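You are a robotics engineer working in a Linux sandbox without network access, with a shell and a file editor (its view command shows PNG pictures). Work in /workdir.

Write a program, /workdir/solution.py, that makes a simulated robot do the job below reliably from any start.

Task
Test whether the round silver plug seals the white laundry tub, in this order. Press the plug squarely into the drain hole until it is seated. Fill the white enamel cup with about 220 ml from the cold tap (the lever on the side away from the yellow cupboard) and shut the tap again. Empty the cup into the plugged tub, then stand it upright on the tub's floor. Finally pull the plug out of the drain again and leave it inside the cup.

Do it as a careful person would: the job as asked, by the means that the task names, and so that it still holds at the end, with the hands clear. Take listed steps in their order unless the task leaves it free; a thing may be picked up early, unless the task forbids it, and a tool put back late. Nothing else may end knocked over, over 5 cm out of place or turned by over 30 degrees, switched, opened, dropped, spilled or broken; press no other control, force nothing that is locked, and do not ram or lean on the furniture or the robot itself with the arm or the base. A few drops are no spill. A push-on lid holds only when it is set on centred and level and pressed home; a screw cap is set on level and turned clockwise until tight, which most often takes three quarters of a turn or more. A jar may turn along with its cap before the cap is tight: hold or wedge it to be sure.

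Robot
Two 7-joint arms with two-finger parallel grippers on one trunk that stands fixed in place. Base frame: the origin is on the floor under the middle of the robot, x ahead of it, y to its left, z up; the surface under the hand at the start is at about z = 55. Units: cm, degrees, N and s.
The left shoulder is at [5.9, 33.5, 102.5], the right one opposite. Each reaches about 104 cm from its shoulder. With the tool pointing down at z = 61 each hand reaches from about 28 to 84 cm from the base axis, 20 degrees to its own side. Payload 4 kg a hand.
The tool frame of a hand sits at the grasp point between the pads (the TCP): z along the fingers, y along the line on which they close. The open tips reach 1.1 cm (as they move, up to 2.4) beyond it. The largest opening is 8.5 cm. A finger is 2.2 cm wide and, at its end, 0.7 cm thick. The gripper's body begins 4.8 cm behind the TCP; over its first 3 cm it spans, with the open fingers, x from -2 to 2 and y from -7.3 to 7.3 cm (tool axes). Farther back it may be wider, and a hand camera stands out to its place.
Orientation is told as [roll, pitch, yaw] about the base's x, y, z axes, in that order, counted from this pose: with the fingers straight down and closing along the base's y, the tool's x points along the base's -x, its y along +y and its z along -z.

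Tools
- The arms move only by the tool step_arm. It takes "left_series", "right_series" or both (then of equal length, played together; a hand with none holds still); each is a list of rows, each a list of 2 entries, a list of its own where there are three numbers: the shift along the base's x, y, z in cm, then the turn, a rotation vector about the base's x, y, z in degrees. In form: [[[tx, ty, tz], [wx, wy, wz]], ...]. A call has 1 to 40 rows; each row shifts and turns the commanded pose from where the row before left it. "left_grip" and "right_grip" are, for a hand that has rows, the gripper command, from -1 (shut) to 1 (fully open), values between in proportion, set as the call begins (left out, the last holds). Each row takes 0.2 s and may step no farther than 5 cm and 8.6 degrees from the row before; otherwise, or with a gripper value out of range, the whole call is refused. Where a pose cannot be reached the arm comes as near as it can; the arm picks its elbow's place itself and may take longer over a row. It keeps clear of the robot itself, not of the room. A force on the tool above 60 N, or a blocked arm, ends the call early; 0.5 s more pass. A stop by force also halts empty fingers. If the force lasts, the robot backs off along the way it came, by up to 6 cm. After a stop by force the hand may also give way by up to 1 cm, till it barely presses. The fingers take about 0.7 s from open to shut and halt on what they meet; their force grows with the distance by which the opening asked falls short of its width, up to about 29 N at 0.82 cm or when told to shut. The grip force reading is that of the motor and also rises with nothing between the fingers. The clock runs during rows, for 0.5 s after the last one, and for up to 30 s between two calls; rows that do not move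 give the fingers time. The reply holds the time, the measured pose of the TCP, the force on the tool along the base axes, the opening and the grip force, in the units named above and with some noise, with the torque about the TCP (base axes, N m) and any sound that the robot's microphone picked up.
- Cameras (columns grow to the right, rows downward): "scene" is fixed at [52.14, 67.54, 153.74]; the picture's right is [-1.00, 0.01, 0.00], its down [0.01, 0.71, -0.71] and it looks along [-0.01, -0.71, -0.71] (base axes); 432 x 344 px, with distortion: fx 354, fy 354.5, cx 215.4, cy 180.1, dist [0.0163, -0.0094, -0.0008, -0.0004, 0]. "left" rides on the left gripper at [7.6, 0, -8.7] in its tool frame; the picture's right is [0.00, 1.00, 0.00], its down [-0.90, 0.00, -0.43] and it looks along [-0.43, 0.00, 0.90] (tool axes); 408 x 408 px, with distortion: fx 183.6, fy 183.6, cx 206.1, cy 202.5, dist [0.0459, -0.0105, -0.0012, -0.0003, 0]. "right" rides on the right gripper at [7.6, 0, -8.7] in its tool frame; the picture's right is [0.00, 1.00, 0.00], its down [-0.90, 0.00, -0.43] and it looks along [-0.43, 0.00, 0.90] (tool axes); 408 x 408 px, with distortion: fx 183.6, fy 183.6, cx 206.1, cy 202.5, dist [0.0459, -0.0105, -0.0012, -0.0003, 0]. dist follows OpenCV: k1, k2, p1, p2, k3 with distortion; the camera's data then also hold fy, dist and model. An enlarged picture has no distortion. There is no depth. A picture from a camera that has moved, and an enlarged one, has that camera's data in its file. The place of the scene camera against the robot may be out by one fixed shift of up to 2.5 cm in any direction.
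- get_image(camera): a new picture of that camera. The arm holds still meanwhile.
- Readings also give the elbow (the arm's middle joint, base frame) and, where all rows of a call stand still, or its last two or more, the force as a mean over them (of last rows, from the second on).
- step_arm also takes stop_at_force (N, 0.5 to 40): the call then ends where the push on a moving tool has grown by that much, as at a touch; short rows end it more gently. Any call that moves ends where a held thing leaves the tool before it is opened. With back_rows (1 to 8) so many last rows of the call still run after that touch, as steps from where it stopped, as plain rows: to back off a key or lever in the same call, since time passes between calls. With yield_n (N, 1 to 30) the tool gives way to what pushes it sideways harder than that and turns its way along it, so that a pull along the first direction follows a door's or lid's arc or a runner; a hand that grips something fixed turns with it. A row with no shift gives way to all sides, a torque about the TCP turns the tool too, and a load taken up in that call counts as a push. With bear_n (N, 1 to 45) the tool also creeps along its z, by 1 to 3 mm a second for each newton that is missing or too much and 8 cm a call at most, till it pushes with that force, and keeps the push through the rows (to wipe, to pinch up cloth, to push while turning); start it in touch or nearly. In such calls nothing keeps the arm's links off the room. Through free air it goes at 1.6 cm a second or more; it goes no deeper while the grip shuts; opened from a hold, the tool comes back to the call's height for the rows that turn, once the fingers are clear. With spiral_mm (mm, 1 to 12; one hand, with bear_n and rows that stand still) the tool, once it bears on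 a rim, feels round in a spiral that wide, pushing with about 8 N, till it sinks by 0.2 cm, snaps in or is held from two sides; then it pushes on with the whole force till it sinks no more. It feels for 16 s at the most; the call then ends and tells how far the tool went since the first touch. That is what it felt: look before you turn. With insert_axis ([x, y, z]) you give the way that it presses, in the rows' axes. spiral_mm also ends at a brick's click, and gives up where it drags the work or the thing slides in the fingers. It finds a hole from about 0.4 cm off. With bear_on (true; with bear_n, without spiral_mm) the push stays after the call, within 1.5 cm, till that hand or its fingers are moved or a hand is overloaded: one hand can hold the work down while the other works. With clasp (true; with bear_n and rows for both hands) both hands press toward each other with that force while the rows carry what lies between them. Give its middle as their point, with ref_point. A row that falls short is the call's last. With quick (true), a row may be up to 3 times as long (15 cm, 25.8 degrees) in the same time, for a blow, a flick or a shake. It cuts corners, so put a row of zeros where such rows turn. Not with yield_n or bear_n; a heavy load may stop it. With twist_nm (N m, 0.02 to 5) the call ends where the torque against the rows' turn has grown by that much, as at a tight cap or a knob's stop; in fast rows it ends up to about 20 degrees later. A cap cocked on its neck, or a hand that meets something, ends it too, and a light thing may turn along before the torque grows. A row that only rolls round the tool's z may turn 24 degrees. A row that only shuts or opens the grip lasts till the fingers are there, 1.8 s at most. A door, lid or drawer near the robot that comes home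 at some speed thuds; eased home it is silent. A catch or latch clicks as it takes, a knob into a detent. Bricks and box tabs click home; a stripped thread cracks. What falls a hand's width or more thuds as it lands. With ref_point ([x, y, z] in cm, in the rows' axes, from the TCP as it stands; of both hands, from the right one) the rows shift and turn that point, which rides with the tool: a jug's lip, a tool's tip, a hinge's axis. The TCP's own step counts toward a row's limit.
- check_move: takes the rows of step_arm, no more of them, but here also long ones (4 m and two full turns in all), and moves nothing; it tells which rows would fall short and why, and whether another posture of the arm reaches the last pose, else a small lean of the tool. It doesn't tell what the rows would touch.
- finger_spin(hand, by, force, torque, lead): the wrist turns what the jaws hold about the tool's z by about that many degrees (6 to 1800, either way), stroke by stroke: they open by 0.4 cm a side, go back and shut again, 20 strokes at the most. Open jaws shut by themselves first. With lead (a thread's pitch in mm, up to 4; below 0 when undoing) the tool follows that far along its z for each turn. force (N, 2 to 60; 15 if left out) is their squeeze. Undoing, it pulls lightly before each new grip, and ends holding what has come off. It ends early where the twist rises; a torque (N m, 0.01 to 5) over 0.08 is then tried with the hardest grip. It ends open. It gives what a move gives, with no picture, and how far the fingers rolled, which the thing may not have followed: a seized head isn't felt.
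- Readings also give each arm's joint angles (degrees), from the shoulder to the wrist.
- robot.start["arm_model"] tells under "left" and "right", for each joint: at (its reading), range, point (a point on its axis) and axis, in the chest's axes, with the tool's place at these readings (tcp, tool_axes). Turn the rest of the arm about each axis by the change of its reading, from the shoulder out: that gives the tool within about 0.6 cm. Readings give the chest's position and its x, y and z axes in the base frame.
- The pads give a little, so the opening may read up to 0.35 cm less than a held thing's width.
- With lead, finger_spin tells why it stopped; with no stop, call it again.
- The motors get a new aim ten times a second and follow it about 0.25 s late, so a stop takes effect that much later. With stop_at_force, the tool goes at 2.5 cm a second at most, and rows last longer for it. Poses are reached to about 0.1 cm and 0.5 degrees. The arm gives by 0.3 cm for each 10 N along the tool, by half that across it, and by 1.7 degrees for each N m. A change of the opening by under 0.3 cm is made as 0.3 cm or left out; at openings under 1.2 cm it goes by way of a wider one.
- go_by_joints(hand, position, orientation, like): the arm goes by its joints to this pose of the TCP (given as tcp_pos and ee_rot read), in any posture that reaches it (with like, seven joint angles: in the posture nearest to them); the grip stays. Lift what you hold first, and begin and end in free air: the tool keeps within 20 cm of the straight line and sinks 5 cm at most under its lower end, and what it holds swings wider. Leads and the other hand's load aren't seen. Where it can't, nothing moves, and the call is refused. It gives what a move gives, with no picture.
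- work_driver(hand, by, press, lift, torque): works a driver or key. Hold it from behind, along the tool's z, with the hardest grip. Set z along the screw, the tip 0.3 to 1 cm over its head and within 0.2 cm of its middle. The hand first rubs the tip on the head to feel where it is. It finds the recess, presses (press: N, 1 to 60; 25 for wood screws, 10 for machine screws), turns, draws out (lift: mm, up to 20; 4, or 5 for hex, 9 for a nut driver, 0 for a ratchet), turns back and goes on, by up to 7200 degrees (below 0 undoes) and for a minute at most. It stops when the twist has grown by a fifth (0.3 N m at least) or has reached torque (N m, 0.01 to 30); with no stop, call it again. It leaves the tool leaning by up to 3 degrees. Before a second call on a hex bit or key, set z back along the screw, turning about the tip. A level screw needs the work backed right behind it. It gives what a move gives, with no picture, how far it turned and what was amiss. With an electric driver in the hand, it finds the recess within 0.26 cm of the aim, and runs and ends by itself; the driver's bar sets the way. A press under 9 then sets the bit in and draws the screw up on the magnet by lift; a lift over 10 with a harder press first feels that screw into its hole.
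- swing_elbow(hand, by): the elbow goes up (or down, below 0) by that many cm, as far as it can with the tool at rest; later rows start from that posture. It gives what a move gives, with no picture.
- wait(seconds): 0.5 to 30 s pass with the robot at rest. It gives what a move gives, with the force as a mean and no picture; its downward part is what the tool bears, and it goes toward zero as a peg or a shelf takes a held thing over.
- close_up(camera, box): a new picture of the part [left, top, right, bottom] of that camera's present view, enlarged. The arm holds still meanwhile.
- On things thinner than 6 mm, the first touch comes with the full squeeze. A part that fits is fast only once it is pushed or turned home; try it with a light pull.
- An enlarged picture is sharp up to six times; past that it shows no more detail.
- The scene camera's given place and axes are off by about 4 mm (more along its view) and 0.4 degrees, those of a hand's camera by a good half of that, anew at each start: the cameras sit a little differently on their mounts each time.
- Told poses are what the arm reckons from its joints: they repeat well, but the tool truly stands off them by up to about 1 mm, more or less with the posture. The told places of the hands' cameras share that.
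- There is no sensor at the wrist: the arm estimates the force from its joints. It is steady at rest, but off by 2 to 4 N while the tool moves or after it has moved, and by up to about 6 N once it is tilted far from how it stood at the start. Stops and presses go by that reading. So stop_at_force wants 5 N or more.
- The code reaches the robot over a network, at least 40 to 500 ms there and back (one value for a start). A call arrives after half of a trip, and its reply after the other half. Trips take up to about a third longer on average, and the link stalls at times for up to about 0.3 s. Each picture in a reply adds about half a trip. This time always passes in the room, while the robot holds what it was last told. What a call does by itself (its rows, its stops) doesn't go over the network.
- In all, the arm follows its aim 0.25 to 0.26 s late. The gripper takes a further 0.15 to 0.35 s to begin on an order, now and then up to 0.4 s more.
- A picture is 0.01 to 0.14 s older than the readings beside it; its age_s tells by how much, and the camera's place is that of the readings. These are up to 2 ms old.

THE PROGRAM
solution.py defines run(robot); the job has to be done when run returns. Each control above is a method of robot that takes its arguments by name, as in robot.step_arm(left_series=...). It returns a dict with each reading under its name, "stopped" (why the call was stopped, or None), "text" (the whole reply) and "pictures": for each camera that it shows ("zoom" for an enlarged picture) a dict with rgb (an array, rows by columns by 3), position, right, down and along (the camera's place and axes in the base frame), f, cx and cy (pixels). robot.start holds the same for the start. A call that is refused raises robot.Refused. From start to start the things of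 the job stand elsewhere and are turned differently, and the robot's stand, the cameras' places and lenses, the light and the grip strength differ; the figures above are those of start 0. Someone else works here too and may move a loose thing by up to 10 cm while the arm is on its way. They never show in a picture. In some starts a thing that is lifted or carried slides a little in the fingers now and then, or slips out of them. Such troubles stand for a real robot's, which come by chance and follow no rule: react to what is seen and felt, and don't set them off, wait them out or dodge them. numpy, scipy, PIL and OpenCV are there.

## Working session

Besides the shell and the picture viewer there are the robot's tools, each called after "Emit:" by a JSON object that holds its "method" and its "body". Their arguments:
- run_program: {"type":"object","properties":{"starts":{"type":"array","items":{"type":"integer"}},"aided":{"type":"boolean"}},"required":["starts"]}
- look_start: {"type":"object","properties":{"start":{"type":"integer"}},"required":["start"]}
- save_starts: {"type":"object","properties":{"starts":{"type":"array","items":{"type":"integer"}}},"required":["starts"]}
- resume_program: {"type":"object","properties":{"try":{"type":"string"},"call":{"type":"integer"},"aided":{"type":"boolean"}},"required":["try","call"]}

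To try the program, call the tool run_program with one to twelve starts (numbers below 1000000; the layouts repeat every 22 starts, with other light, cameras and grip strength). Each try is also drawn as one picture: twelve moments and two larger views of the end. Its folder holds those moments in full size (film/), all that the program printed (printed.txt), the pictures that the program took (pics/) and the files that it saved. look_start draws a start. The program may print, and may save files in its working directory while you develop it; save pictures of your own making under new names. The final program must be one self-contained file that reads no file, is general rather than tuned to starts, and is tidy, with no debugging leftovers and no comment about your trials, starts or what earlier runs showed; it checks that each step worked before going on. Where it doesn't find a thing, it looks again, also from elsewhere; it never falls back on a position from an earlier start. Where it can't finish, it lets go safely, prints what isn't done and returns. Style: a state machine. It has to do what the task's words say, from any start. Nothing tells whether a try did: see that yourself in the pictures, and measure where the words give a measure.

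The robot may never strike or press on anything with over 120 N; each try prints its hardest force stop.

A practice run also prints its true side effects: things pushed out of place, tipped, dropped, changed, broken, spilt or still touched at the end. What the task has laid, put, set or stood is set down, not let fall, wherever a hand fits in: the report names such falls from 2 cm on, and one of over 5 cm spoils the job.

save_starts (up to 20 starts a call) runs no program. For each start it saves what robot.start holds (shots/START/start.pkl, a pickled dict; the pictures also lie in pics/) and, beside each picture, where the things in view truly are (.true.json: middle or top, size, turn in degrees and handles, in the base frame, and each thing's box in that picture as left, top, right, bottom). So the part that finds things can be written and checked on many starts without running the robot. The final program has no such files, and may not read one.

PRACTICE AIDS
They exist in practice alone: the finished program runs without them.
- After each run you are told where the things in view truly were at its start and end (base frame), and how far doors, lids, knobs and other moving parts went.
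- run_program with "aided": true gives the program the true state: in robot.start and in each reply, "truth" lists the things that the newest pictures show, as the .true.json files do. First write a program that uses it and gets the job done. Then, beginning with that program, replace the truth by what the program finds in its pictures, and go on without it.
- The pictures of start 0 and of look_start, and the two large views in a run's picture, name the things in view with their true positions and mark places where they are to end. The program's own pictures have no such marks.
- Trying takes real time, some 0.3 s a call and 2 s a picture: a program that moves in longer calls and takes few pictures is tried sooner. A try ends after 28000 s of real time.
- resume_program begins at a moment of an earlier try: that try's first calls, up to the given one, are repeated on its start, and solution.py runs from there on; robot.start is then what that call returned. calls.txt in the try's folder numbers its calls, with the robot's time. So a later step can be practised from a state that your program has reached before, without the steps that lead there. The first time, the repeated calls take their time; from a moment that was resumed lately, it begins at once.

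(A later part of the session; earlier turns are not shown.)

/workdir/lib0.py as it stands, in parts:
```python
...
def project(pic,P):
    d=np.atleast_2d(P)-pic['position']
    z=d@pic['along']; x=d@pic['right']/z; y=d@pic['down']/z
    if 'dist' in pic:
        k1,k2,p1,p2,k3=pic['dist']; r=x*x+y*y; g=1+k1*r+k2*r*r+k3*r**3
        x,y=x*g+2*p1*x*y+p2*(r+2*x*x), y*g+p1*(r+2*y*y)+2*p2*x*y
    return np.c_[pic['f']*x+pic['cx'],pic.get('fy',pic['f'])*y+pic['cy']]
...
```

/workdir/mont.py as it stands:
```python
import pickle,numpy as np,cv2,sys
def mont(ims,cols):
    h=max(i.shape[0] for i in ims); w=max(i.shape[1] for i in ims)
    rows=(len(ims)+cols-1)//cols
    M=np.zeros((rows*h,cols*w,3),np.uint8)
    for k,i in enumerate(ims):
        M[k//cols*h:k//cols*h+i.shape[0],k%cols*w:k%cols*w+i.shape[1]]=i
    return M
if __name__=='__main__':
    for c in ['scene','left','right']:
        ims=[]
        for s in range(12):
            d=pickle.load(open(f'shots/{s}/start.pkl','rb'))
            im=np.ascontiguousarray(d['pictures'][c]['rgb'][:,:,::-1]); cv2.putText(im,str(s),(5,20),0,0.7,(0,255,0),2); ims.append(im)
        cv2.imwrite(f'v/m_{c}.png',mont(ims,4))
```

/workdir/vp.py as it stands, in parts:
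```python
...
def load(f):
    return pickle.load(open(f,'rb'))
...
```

View /workdir/v/o.png

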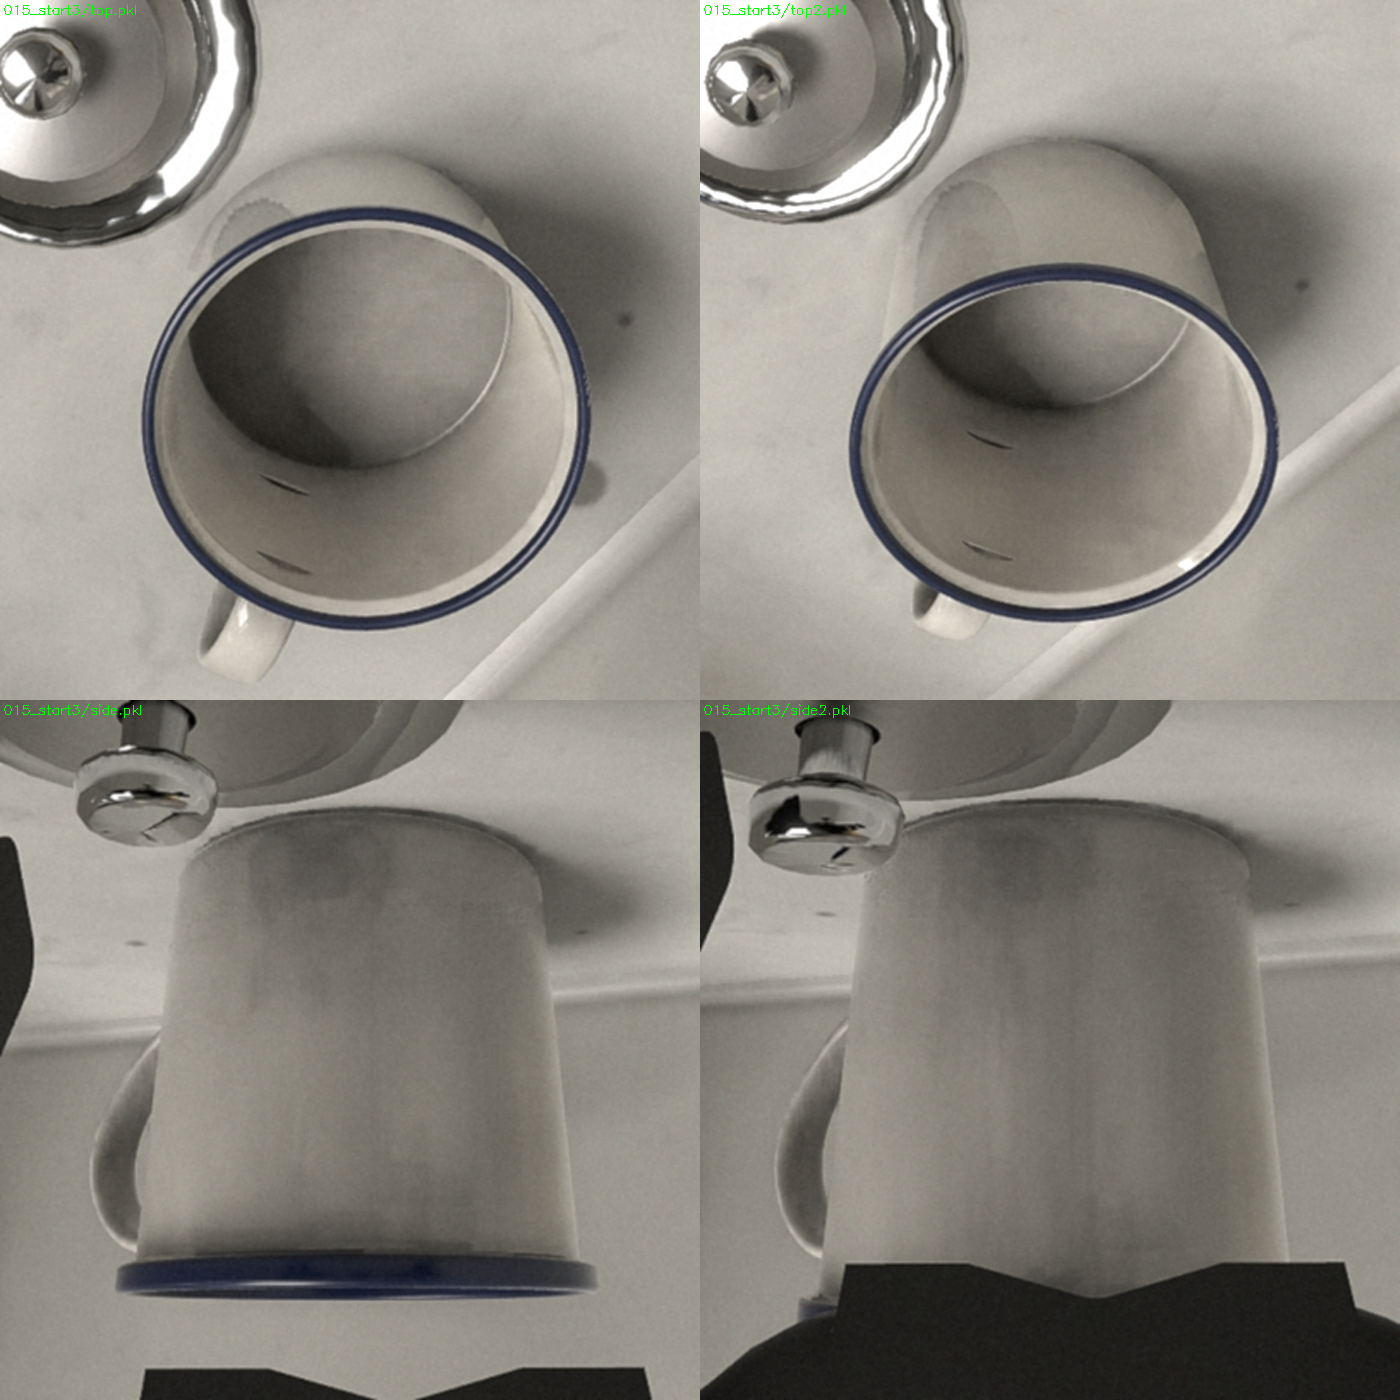

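```bash
cd /workdir; ls; cat lib0.py; cat kin.py; cat tr.py; cat vp.py; cat solution.py
```

```text
__pycache__
grid.py
kin.py
lib0.py
mont.py
ortho.py
pics
runs
shots
solution.py
start0
t1.py
tab.py
tr.py
v
vp.py
import numpy as np, pickle
from scipy.spatial.transform import Rotation as Rot
R0=np.diag([-1.,1,-1])
def Rof(rpy): return Rot.from_euler('xyz',rpy,degrees=True).as_matrix()@R0
def rpyof(R): return Rot.from_matrix(R@R0).as_euler('xyz',degrees=True)
def rv(v): return Rot.from_rotvec(np.radians(v)).as_matrix()
def project(pic,P):
    d=np.atleast_2d(P)-pic['position']
    z=d@pic['along']; x=d@pic['right']/z; y=d@pic['down']/z
    if 'dist' in pic:
        k1,k2,p1,p2,k3=pic['dist']; r=x*x+y*y; g=1+k1*r+k2*r*r+k3*r**3
        x,y=x*g+2*p1*x*y+p2*(r+2*x*x), y*g+p1*(r+2*y*y)+2*p2*x*y
    return np.c_[pic['f']*x+pic['cx'],pic.get('fy',pic['f'])*y+pic['cy']]
class Bot:
    verbose=False
    def __init__(s,robot):
        s.r=robot; s.last=robot.start; s.n=0
        s.cmd={h:(np.array(s.last[h+'_tcp_pos']),Rof(s.last[h+'_ee_rot'])) for h in('left','right')}
    def sync(s,h): s.cmd[h]=(np.array(s.last[h+'_tcp_pos']),Rof(s.last[h+'_ee_rot']))
    def show(s,h,tag=''):
        l=s.last
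        print(tag,'t',l['clock'],l[h+'_tcp_pos'],l[h+'_ee_rot'],'F',l[h+'_wrist_force'],'w',l[h+'_width'],l[h+'_grasp_force'],*(['q',l[h+'_joint angles']] if s.verbose else []),l['stopped'] or '')
    def move(s,h,p=None,R=None,grip=None,step=3.,ang=6.,minrows=1,**kw):
        p0,Rc=s.cmd[h]
        p=p0 if p is None else np.array(p,float); R=Rc if R is None else R
        w=np.degrees(Rot.from_matrix(R@Rc.T).as_rotvec()); d=p-p0
        n=int(max(minrows,np.ceil(np.linalg.norm(d)/step),np.ceil(np.linalg.norm(w)/ang)))
        row=[(d/n).tolist(),(w/n).tolist()]
        while n>0:
            k=min(n,40); n-=k
            a={h+'_series':[row]*k}
            if grip is not None: a[h+'_grip']=grip
            s.last=s.r.step_arm(**a,**kw)
            if s.last['stopped']: break
        s.cmd[h]=(p,R)
        if s.last['stopped'] or kw: s.sync(h)
        s.show(h,'move'); extra(s.last)
        return s.last
    def pic(s,cam,name):
        r=s.r.get_image(camera=cam); s.last={**s.last,**r}; p=r['pictures'][cam]; s.save(p,name); return p
    def zoom(s,cam,box,name):
        r=s.r.close_up(camera=cam,box=[int(b) for b in box]); s.last={**s.last,**r}; p=r['pictures']['zoom']; s.save(p,name); return p
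    def zoomat(s,cam,pic,P,half,name):
        c=project(pic,P)[0]; H,W=pic['rgb'].shape[:2]
        c=np.clip(c,half,[W-half,H-half])
        return s.zoom(cam,[c[0]-half,c[1]-half,c[0]+half,c[1]+half],name)
    def save(s,p,name): pickle.dump(p,open(name+'.pkl','wb'))
def tool(az,tilt,roll=0):
    "fingers lean by tilt from straight down toward the azimuth az; camera underneath at roll 0"
    return rv([0,0,az])@rv([0,-tilt,0])@R0@rv([0,0,roll])
def truth(r):
    return {t['name']:t for t in r.get('truth',[])}
def extra(r):
    import re
    e=[l for l in r['text'].split('\n') if not re.match(r'(left|right)_[a-z_ ]+: |chest|clock|(left|right) joints allow|.* times; it has',l)]
    if e: print('   ',e)
from kin import Arm
def arms(robot):
    st=robot.start if 'arm_model' in robot.start else pickle.load(open('/workdir/shots/0/start.pkl','rb'))
    return {h:Arm(st['arm_model'][h],np.array(st['chest position'])) for h in ('left','right')}
def go(b,A,h,p,R,q0):
    q,e=A[h].ik(q0,np.array(p,float),R); q=q[0]; print('plan',q.round(1),e)
    b.last=b.r.go_by_joints(hand=h,position=[float(x) for x in p],orientation=rpyof(R).tolist(),like=q.tolist()); b.sync(h); b.show(h,'go'); extra(b.last)
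import numpy as np
from scipy.spatial.transform import Rotation as Rot
class Arm:
    def __init__(s,model,chest):
        s.at=np.array(model['at']); s.lo,s.hi=np.array(model['range']).T
        s.pt=np.array(model['point'])+chest; ax=np.array(model['axis']); s.ax=ax/np.linalg.norm(ax,axis=1)[:,None]
        s.tcp=np.array(model['tcp'])+chest; s.R=Rot.from_matrix(np.array(model['tool_axes']).T).as_matrix()
        s.K=np.array([np.cross(np.eye(3),a) for a in s.ax]); s.K2=s.K@s.K
    def fk(s,q):
        q=np.atleast_2d(q); a=np.radians(q-s.at); n=len(q)
        Q=np.broadcast_to(np.eye(3),(n,3,3)); p=np.broadcast_to(s.pt[0],(n,3)); P=[];A=[]
        nxt=np.vstack([s.pt[1:],s.tcp])
        for i in range(7):
            P.append(p); A.append(Q@s.ax[i])
            Q=Q@(np.eye(3)+np.sin(a[:,i,None,None])*s.K[i]+(1-np.cos(a[:,i,None,None]))*s.K2[i])
            p=p+Q@(nxt[i]-s.pt[i])
        return p,Q@s.R,np.stack(P,1),np.stack(A,1)
    def ik(s,q,p,R,it=40):
        q=np.array(np.atleast_2d(q),float)
        for k in range(it):
            pc,Rc,P,A=s.fk(q)
            e=np.c_[(p-pc)/30,Rot.from_matrix(R@Rc.transpose(0,2,1)).as_rotvec()]
            J=np.concatenate([np.cross(A,pc[:,None]-P)/30,A],2)
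            d=(J@np.linalg.solve(J.transpose(0,2,1)@J+1e-3*np.eye(6),e[...,None]))[...,0]
            d*=np.minimum(1,0.4/np.maximum(np.abs(d).max(1,keepdims=True),1e-9))
            q=np.clip(q+np.degrees(d),s.lo,s.hi)
        return q,np.linalg.norm(e,axis=1)*30
import json,pickle,numpy as np
from lib0 import *
def start(s):
    T={}
    for c in ['scene','left','right']:
        for t in json.load(open(f'/workdir/shots/{s}/pics/000_{c}.true.json'))['things']: T.setdefault(t['name'],t)
    d=pickle.load(open(f'/workdir/shots/{s}/start.pkl','rb'))
    return d,T
def tubframe(T):
    h=T['laundry tub plug hole']; a=h['yaw']+90
    return np.array([h['top'][0],h['top'][1],0.]),rv([0,0,a])
import sys,pickle,cv2,numpy as np
from mont import mont
def load(f):
    return pickle.load(open(f,'rb'))
if __name__=='__main__':
    cols=int(sys.argv[1]); size=int(sys.argv[2]); ims=[]
    for f in sys.argv[3:]:
        im=np.ascontiguousarray(load(f)['rgb'][:,:,::-1]) if f.endswith('pkl') else cv2.imread(f)
        k=size/max(im.shape[:2]); im=cv2.resize(im,None,fx=k,fy=k,interpolation=cv2.INTER_CUBIC if k>1 else cv2.INTER_AREA)
        cv2.putText(im,'/'.join(f.split('/')[-2:])[-32:],(3,14),0,0.45,(0,255,0),1); ims.append(im)
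    cv2.imwrite('/workdir/v/o.png',mont(ims,cols))
import sys; sys.path.insert(0,'/workdir')
from lib0 import *
def run(robot):
    b=Bot(robot); A=arms(robot); h='left'
    p=b.pic(h,'x'); t=truth(b.last)['mixing cup']; print(t)
    cup=np.array([65.4,-5.0,59.])
    def look(name,cam,R,half=60,tgt=cup):
        b.move(h,np.array(cam)-R@[7.6,0,-8.7],R); p=b.pic(h,name+'f'); b.zoomat(h,p,tgt,half,name)
    b.move(h,[52,5,90],tool(-48,0),grip=1)
    look('top',[58,1,92],tool(-48,-10),40)
    look('top2',[56,4,82],tool(-48,0),55)
    b.move(h,[52,5,75],tool(-48,20))
    look('side',[46,1,63],tool(-18,30),65)
    look('side2',[46,1,61],tool(-18,30),65)
```

```bash
cd /workdir; ls runs; ls runs/015_start3; ls shots/3 shots/3/pics; cat shots/3/pics/000_scene.true.json; cat runs/015_start3/printed.txt | head -50
```

```text
003_start0
004_start3
005_start3
006_start3
007_start3
008_start3
009_start3
010_start3
011_start3
012_start13
013_start3
014_start3
015_start3
calls.txt
film
film.png
pics
printed.txt
side.pkl
side2.pkl
side2f.pkl
sidef.pkl
solution.py
top.pkl
top2.pkl
top2f.pkl
topf.pkl
x.pkl
shots/3:
pics
start.pkl

shots/3/pics:
000_left.json
000_left.png
000_left.true.json
000_right.json
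000_right.png
000_right.true.json
000_scene.json
000_scene.png
000_scene.true.json
{"time_s": 0.0, "things": [{"name": "plug", "centre": [80.2, 12.9, 87.3], "size": [6.8, 6.8, 2.7], "yaw": -152.0, "tilt": 0, "foot_top_z": [86.0, 88.7], "handles": [[80.2, 12.9, 88.2]], "box": [240, 126, 261, 141]}, {"name": "laundry tub plug hole", "top": [56.3, -5.0, 55.0], "size": [2.4, 2.4], "yaw": -90.0}, {"name": "mixing cup", "centre": [68.0, -5.5, 59.0], "size": [11.8, 8.6, 8.0], "yaw": -77.0, "tilt": 0, "foot_top_z": [55.0, 63.0], "handles": [[69.3, -11.1, 60.1]], "box": [242, 221, 276, 256]}, {"name": "laundry tub", "centre": [59.5, -5.0, 43.0], "size": [56.0, 61.3, 86.0], "yaw": -90.0, "tilt": 0, "foot_top_z": [0.0, 86.0], "box": [91, 110, 398, 360]}, {"name": "laundry tub inside", "top": [53.3, -5.0, 55.0], "size": [50.4, 43.4], "yaw": -90.0}, {"name": "tap spout", "centre": [75.7, -5.0, 113.0], "handles": [[64.5, -5.0, 109.3]], "moves": "turns", "axis": [0.0, 0.0, 1.0], "pivot": [83.5, -5.0, 95.0], "now": 0.0, "shut_open": [0.0, 60.0], "box": [259, 53, 327, 140]}]}{'name': 'mixing cup', 'centre': [65.9, -6.5, 59.0], 'size': [11.8, 8.6, 8.0], 'yaw': -72.0, 'tilt': 0, 'foot_top_z': [55.0, 63.0], 'handles': [[67.6, -11.9, 60.1]]}
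move t 120.2 [52.1, 4.93, 89.92] [-0.1, 0.1, -48.1] F [-0.7, 1.4, -0.8] w 8.51 0.1 
move t 124.0 [60.9, -2.47, 82.99] [0.1, 8.8, -47.8] F [-0.1, 1.2, -0.5] w 8.51 0.1 
    ['left hand out of reach, approached as far as the arm can: row 6 (row 6: joint 7 at its end (1 is at the shoulder); short by 1.8 cm and 1.0 degrees)', 'the left forearm leant on something, up to 4 N']
move t 126.7 [59.92, -0.74, 74.18] [0.1, -1.2, -47.8] F [-0.9, -0.2, -0.9] w 8.51 0.1 
move t 129.6 [50.82, 5.94, 75.92] [-0.1, -21.6, -47.7] F [0.4, -0.5, 0.3] w 8.51 0.1 
move t 131.7 [55.27, -1.47, 60.23] [0.0, -31.4, -18.0] F [1.0, 1.2, -0.4] w 8.51 0.0 
move t 133.7 [55.26, -1.46, 58.16] [0.0, -31.4, -18.1] F [-0.1, 0.6, 0.6] w 8.51 0.0 
```

```bash
cd /workdir; python3 vp.py 3 520 start0/pics/000_scene.png start0/pics/000_left.png start0/pics/000_right.png runs/015_start3/top2.pkl runs/015_start3/side.pkl runs/015_start3/side2.pkl
```

```text
(no output)
```

View /workdir/v/o.png

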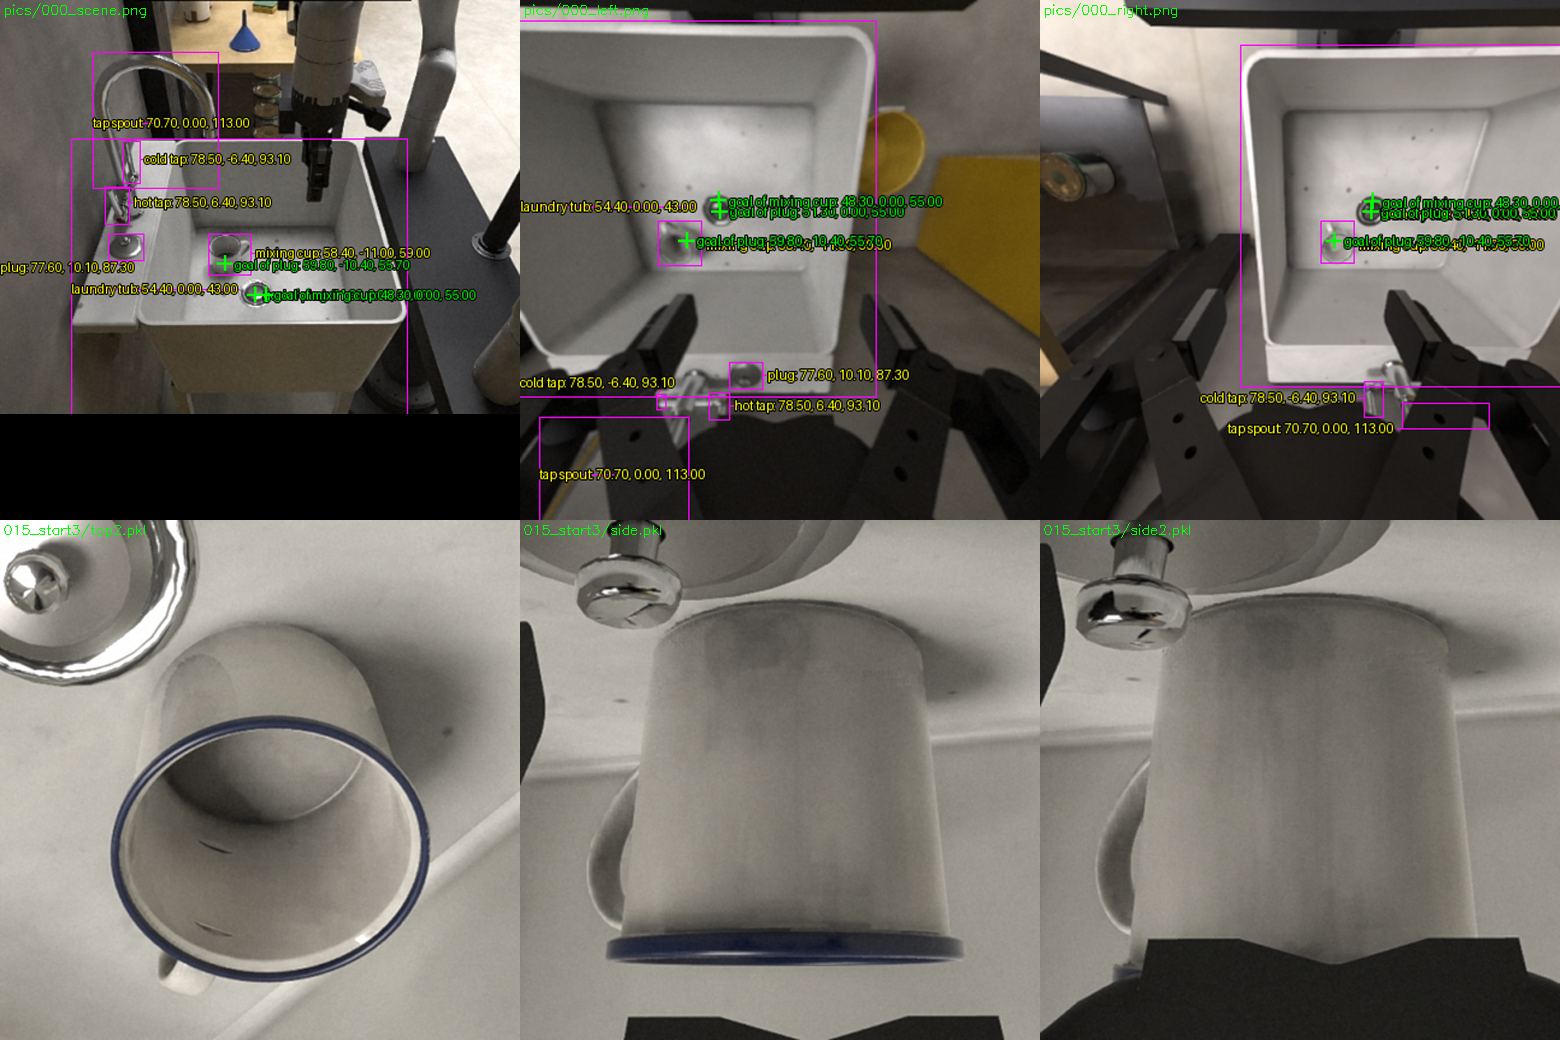

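```bash
cd /workdir; cat > t2.py <<'E'
import pickle,cv2,numpy as np
from lib0 import *
from scipy.optimize import least_squares
def backp(p,uv,z):
    uv=np.atleast_2d(uv).astype(float)
    d=p['along']+np.outer((uv[:,0]-p['cx'])/p['f'],p['right'])+np.outer((uv[:,1]-p['cy'])/p['f'],p['down'])
    return p['position']+d*((z-p['position'][2])/d[:,2])[:,None]
ims=[]
for n in ['top','top2']:
    p=pickle.load(open(f'runs/015_start3/{n}.pkl','rb'))
    im=p['rgb'].astype(float)
    m=(im[...,2]-im[...,0]>15)
    ys,xs=np.nonzero(m); P=backp(p,np.c_[xs,ys],62.85)
    f=least_squares(lambda c:np.hypot(P[:,0]-c[0],P[:,1]-c[1])-c[2],[65,-5,4]).x
    print(n,f,p['position'],np.percentile(np.hypot(P[:,0]-f[0],P[:,1]-f[1]),[1,99]))
    o=cv2.resize(p['rgb'][...,::-1],None,fx=2,fy=2,interpolation=cv2.INTER_CUBIC).copy()
    a=np.linspace(0,2*np.pi,60)
    for r,z,col in [(3.75,63,(0,0,255)),(3.6,55.7,(0,255,0)),(3.8,55.0,(255,0,0))]:
        for u in project(p,np.c_[f[0]+r*np.cos(a),f[1]+r*np.sin(a),z+0*a]): cv2.circle(o,(int(u[0]*2+.5),int(u[1]*2+.5)),1,col,-1)
    ims.append(o)
cv2.imwrite('v/o.png',np.hstack(ims))
E
python3 t2.py
```

```text
top [65.58235175 -5.12769906  4.32993503] [56.79  2.09 92.75] [4.2383822  4.41777997]
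top2 [65.60987769 -5.12082473  4.34780839] [54.81  5.06 82.77] [4.23510205 4.45627422]
```

View /workdir/v/o.png

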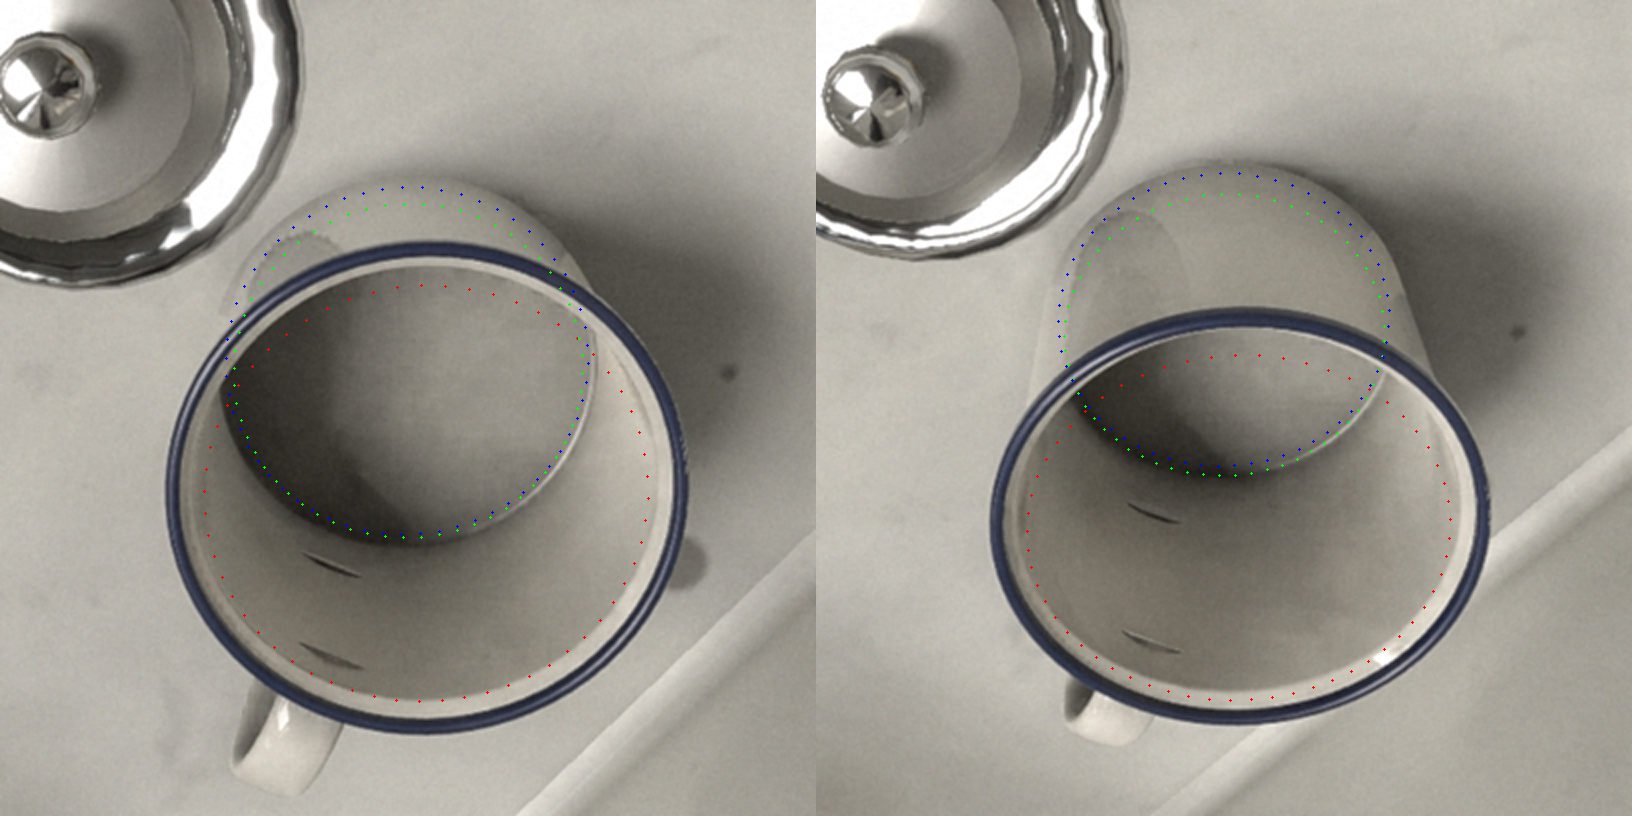

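```bash
cd /workdir; cat > t2.py <<'E'
import pickle,cv2,numpy as np
from lib0 import *
from scipy.ndimage import map_coordinates
def samp(p,P):
    uv=project(p,P.reshape(-1,3)); return np.stack([map_coordinates(p['rgb'][...,c].astype(float),[uv[:,1],uv[:,0]],order=1) for c in range(3)],-1).reshape(P.shape)
ims=[]
for n,c in [('top',(65.58,-5.128)),('top2',(65.61,-5.12))]:
    p=pickle.load(open(f'runs/015_start3/{n}.pkl','rb'))
    a=np.radians(np.arange(0,360,0.5)); r=np.arange(3.2,4.7,0.01)
    for z in (62.85,55.7):
        P=np.stack([c[0]+np.outer(r,np.cos(a)),c[1]+np.outer(r,np.sin(a)),np.full((len(r),len(a)),z)],-1)
        im=np.ascontiguousarray(samp(p,P)[...,::-1].astype(np.uint8))
        for rr in np.arange(3.2,4.7,0.1): 
            y=int(round((rr-3.2)*100)); im[y,::8]=(0,0,255); 
            if round(rr*10)%2==0: cv2.putText(im,'%.1f'%rr,(0,y+4),0,0.35,(0,255,0))
        ims.append(im)
L=np.vstack(ims); L=cv2.resize(L,None,fx=1.4,fy=1.4)
p=pickle.load(open('runs/015_start3/side.pkl','rb'))
c=np.array([65.5,-5.05]); d=c-p['position'][:2]; d/=np.linalg.norm(d); n=np.array([-d[1],d[0]]); D=np.linalg.norm(c-p['position'][:2])
# silhouette: rays tangent to a circle of radius |s|
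s=np.arange(-5,5,0.02); z=np.arange(64,54,-0.02)
S,Z=np.meshgrid(s,z); th=np.arcsin(S/D)
xy=p['position'][:2]+(D*np.cos(th))[...,None]*(np.cos(th)[...,None]*d+np.sin(th)[...,None]*n)
im=np.ascontiguousarray(samp(p,np.dstack([xy,Z]))[...,::-1].astype(np.uint8))
for x in (-4.4,-4,4,4.4): im[::6,int((x+5)*50)]=(0,0,255)
for zz in range(55,64): im[int((64-zz)*50),::6]=(0,255,0)
im=cv2.resize(im,(840,840))
cv2.imwrite('v/o.png',np.hstack([L,im]))
E
python3 t2.py
```

```text
(no output)
```

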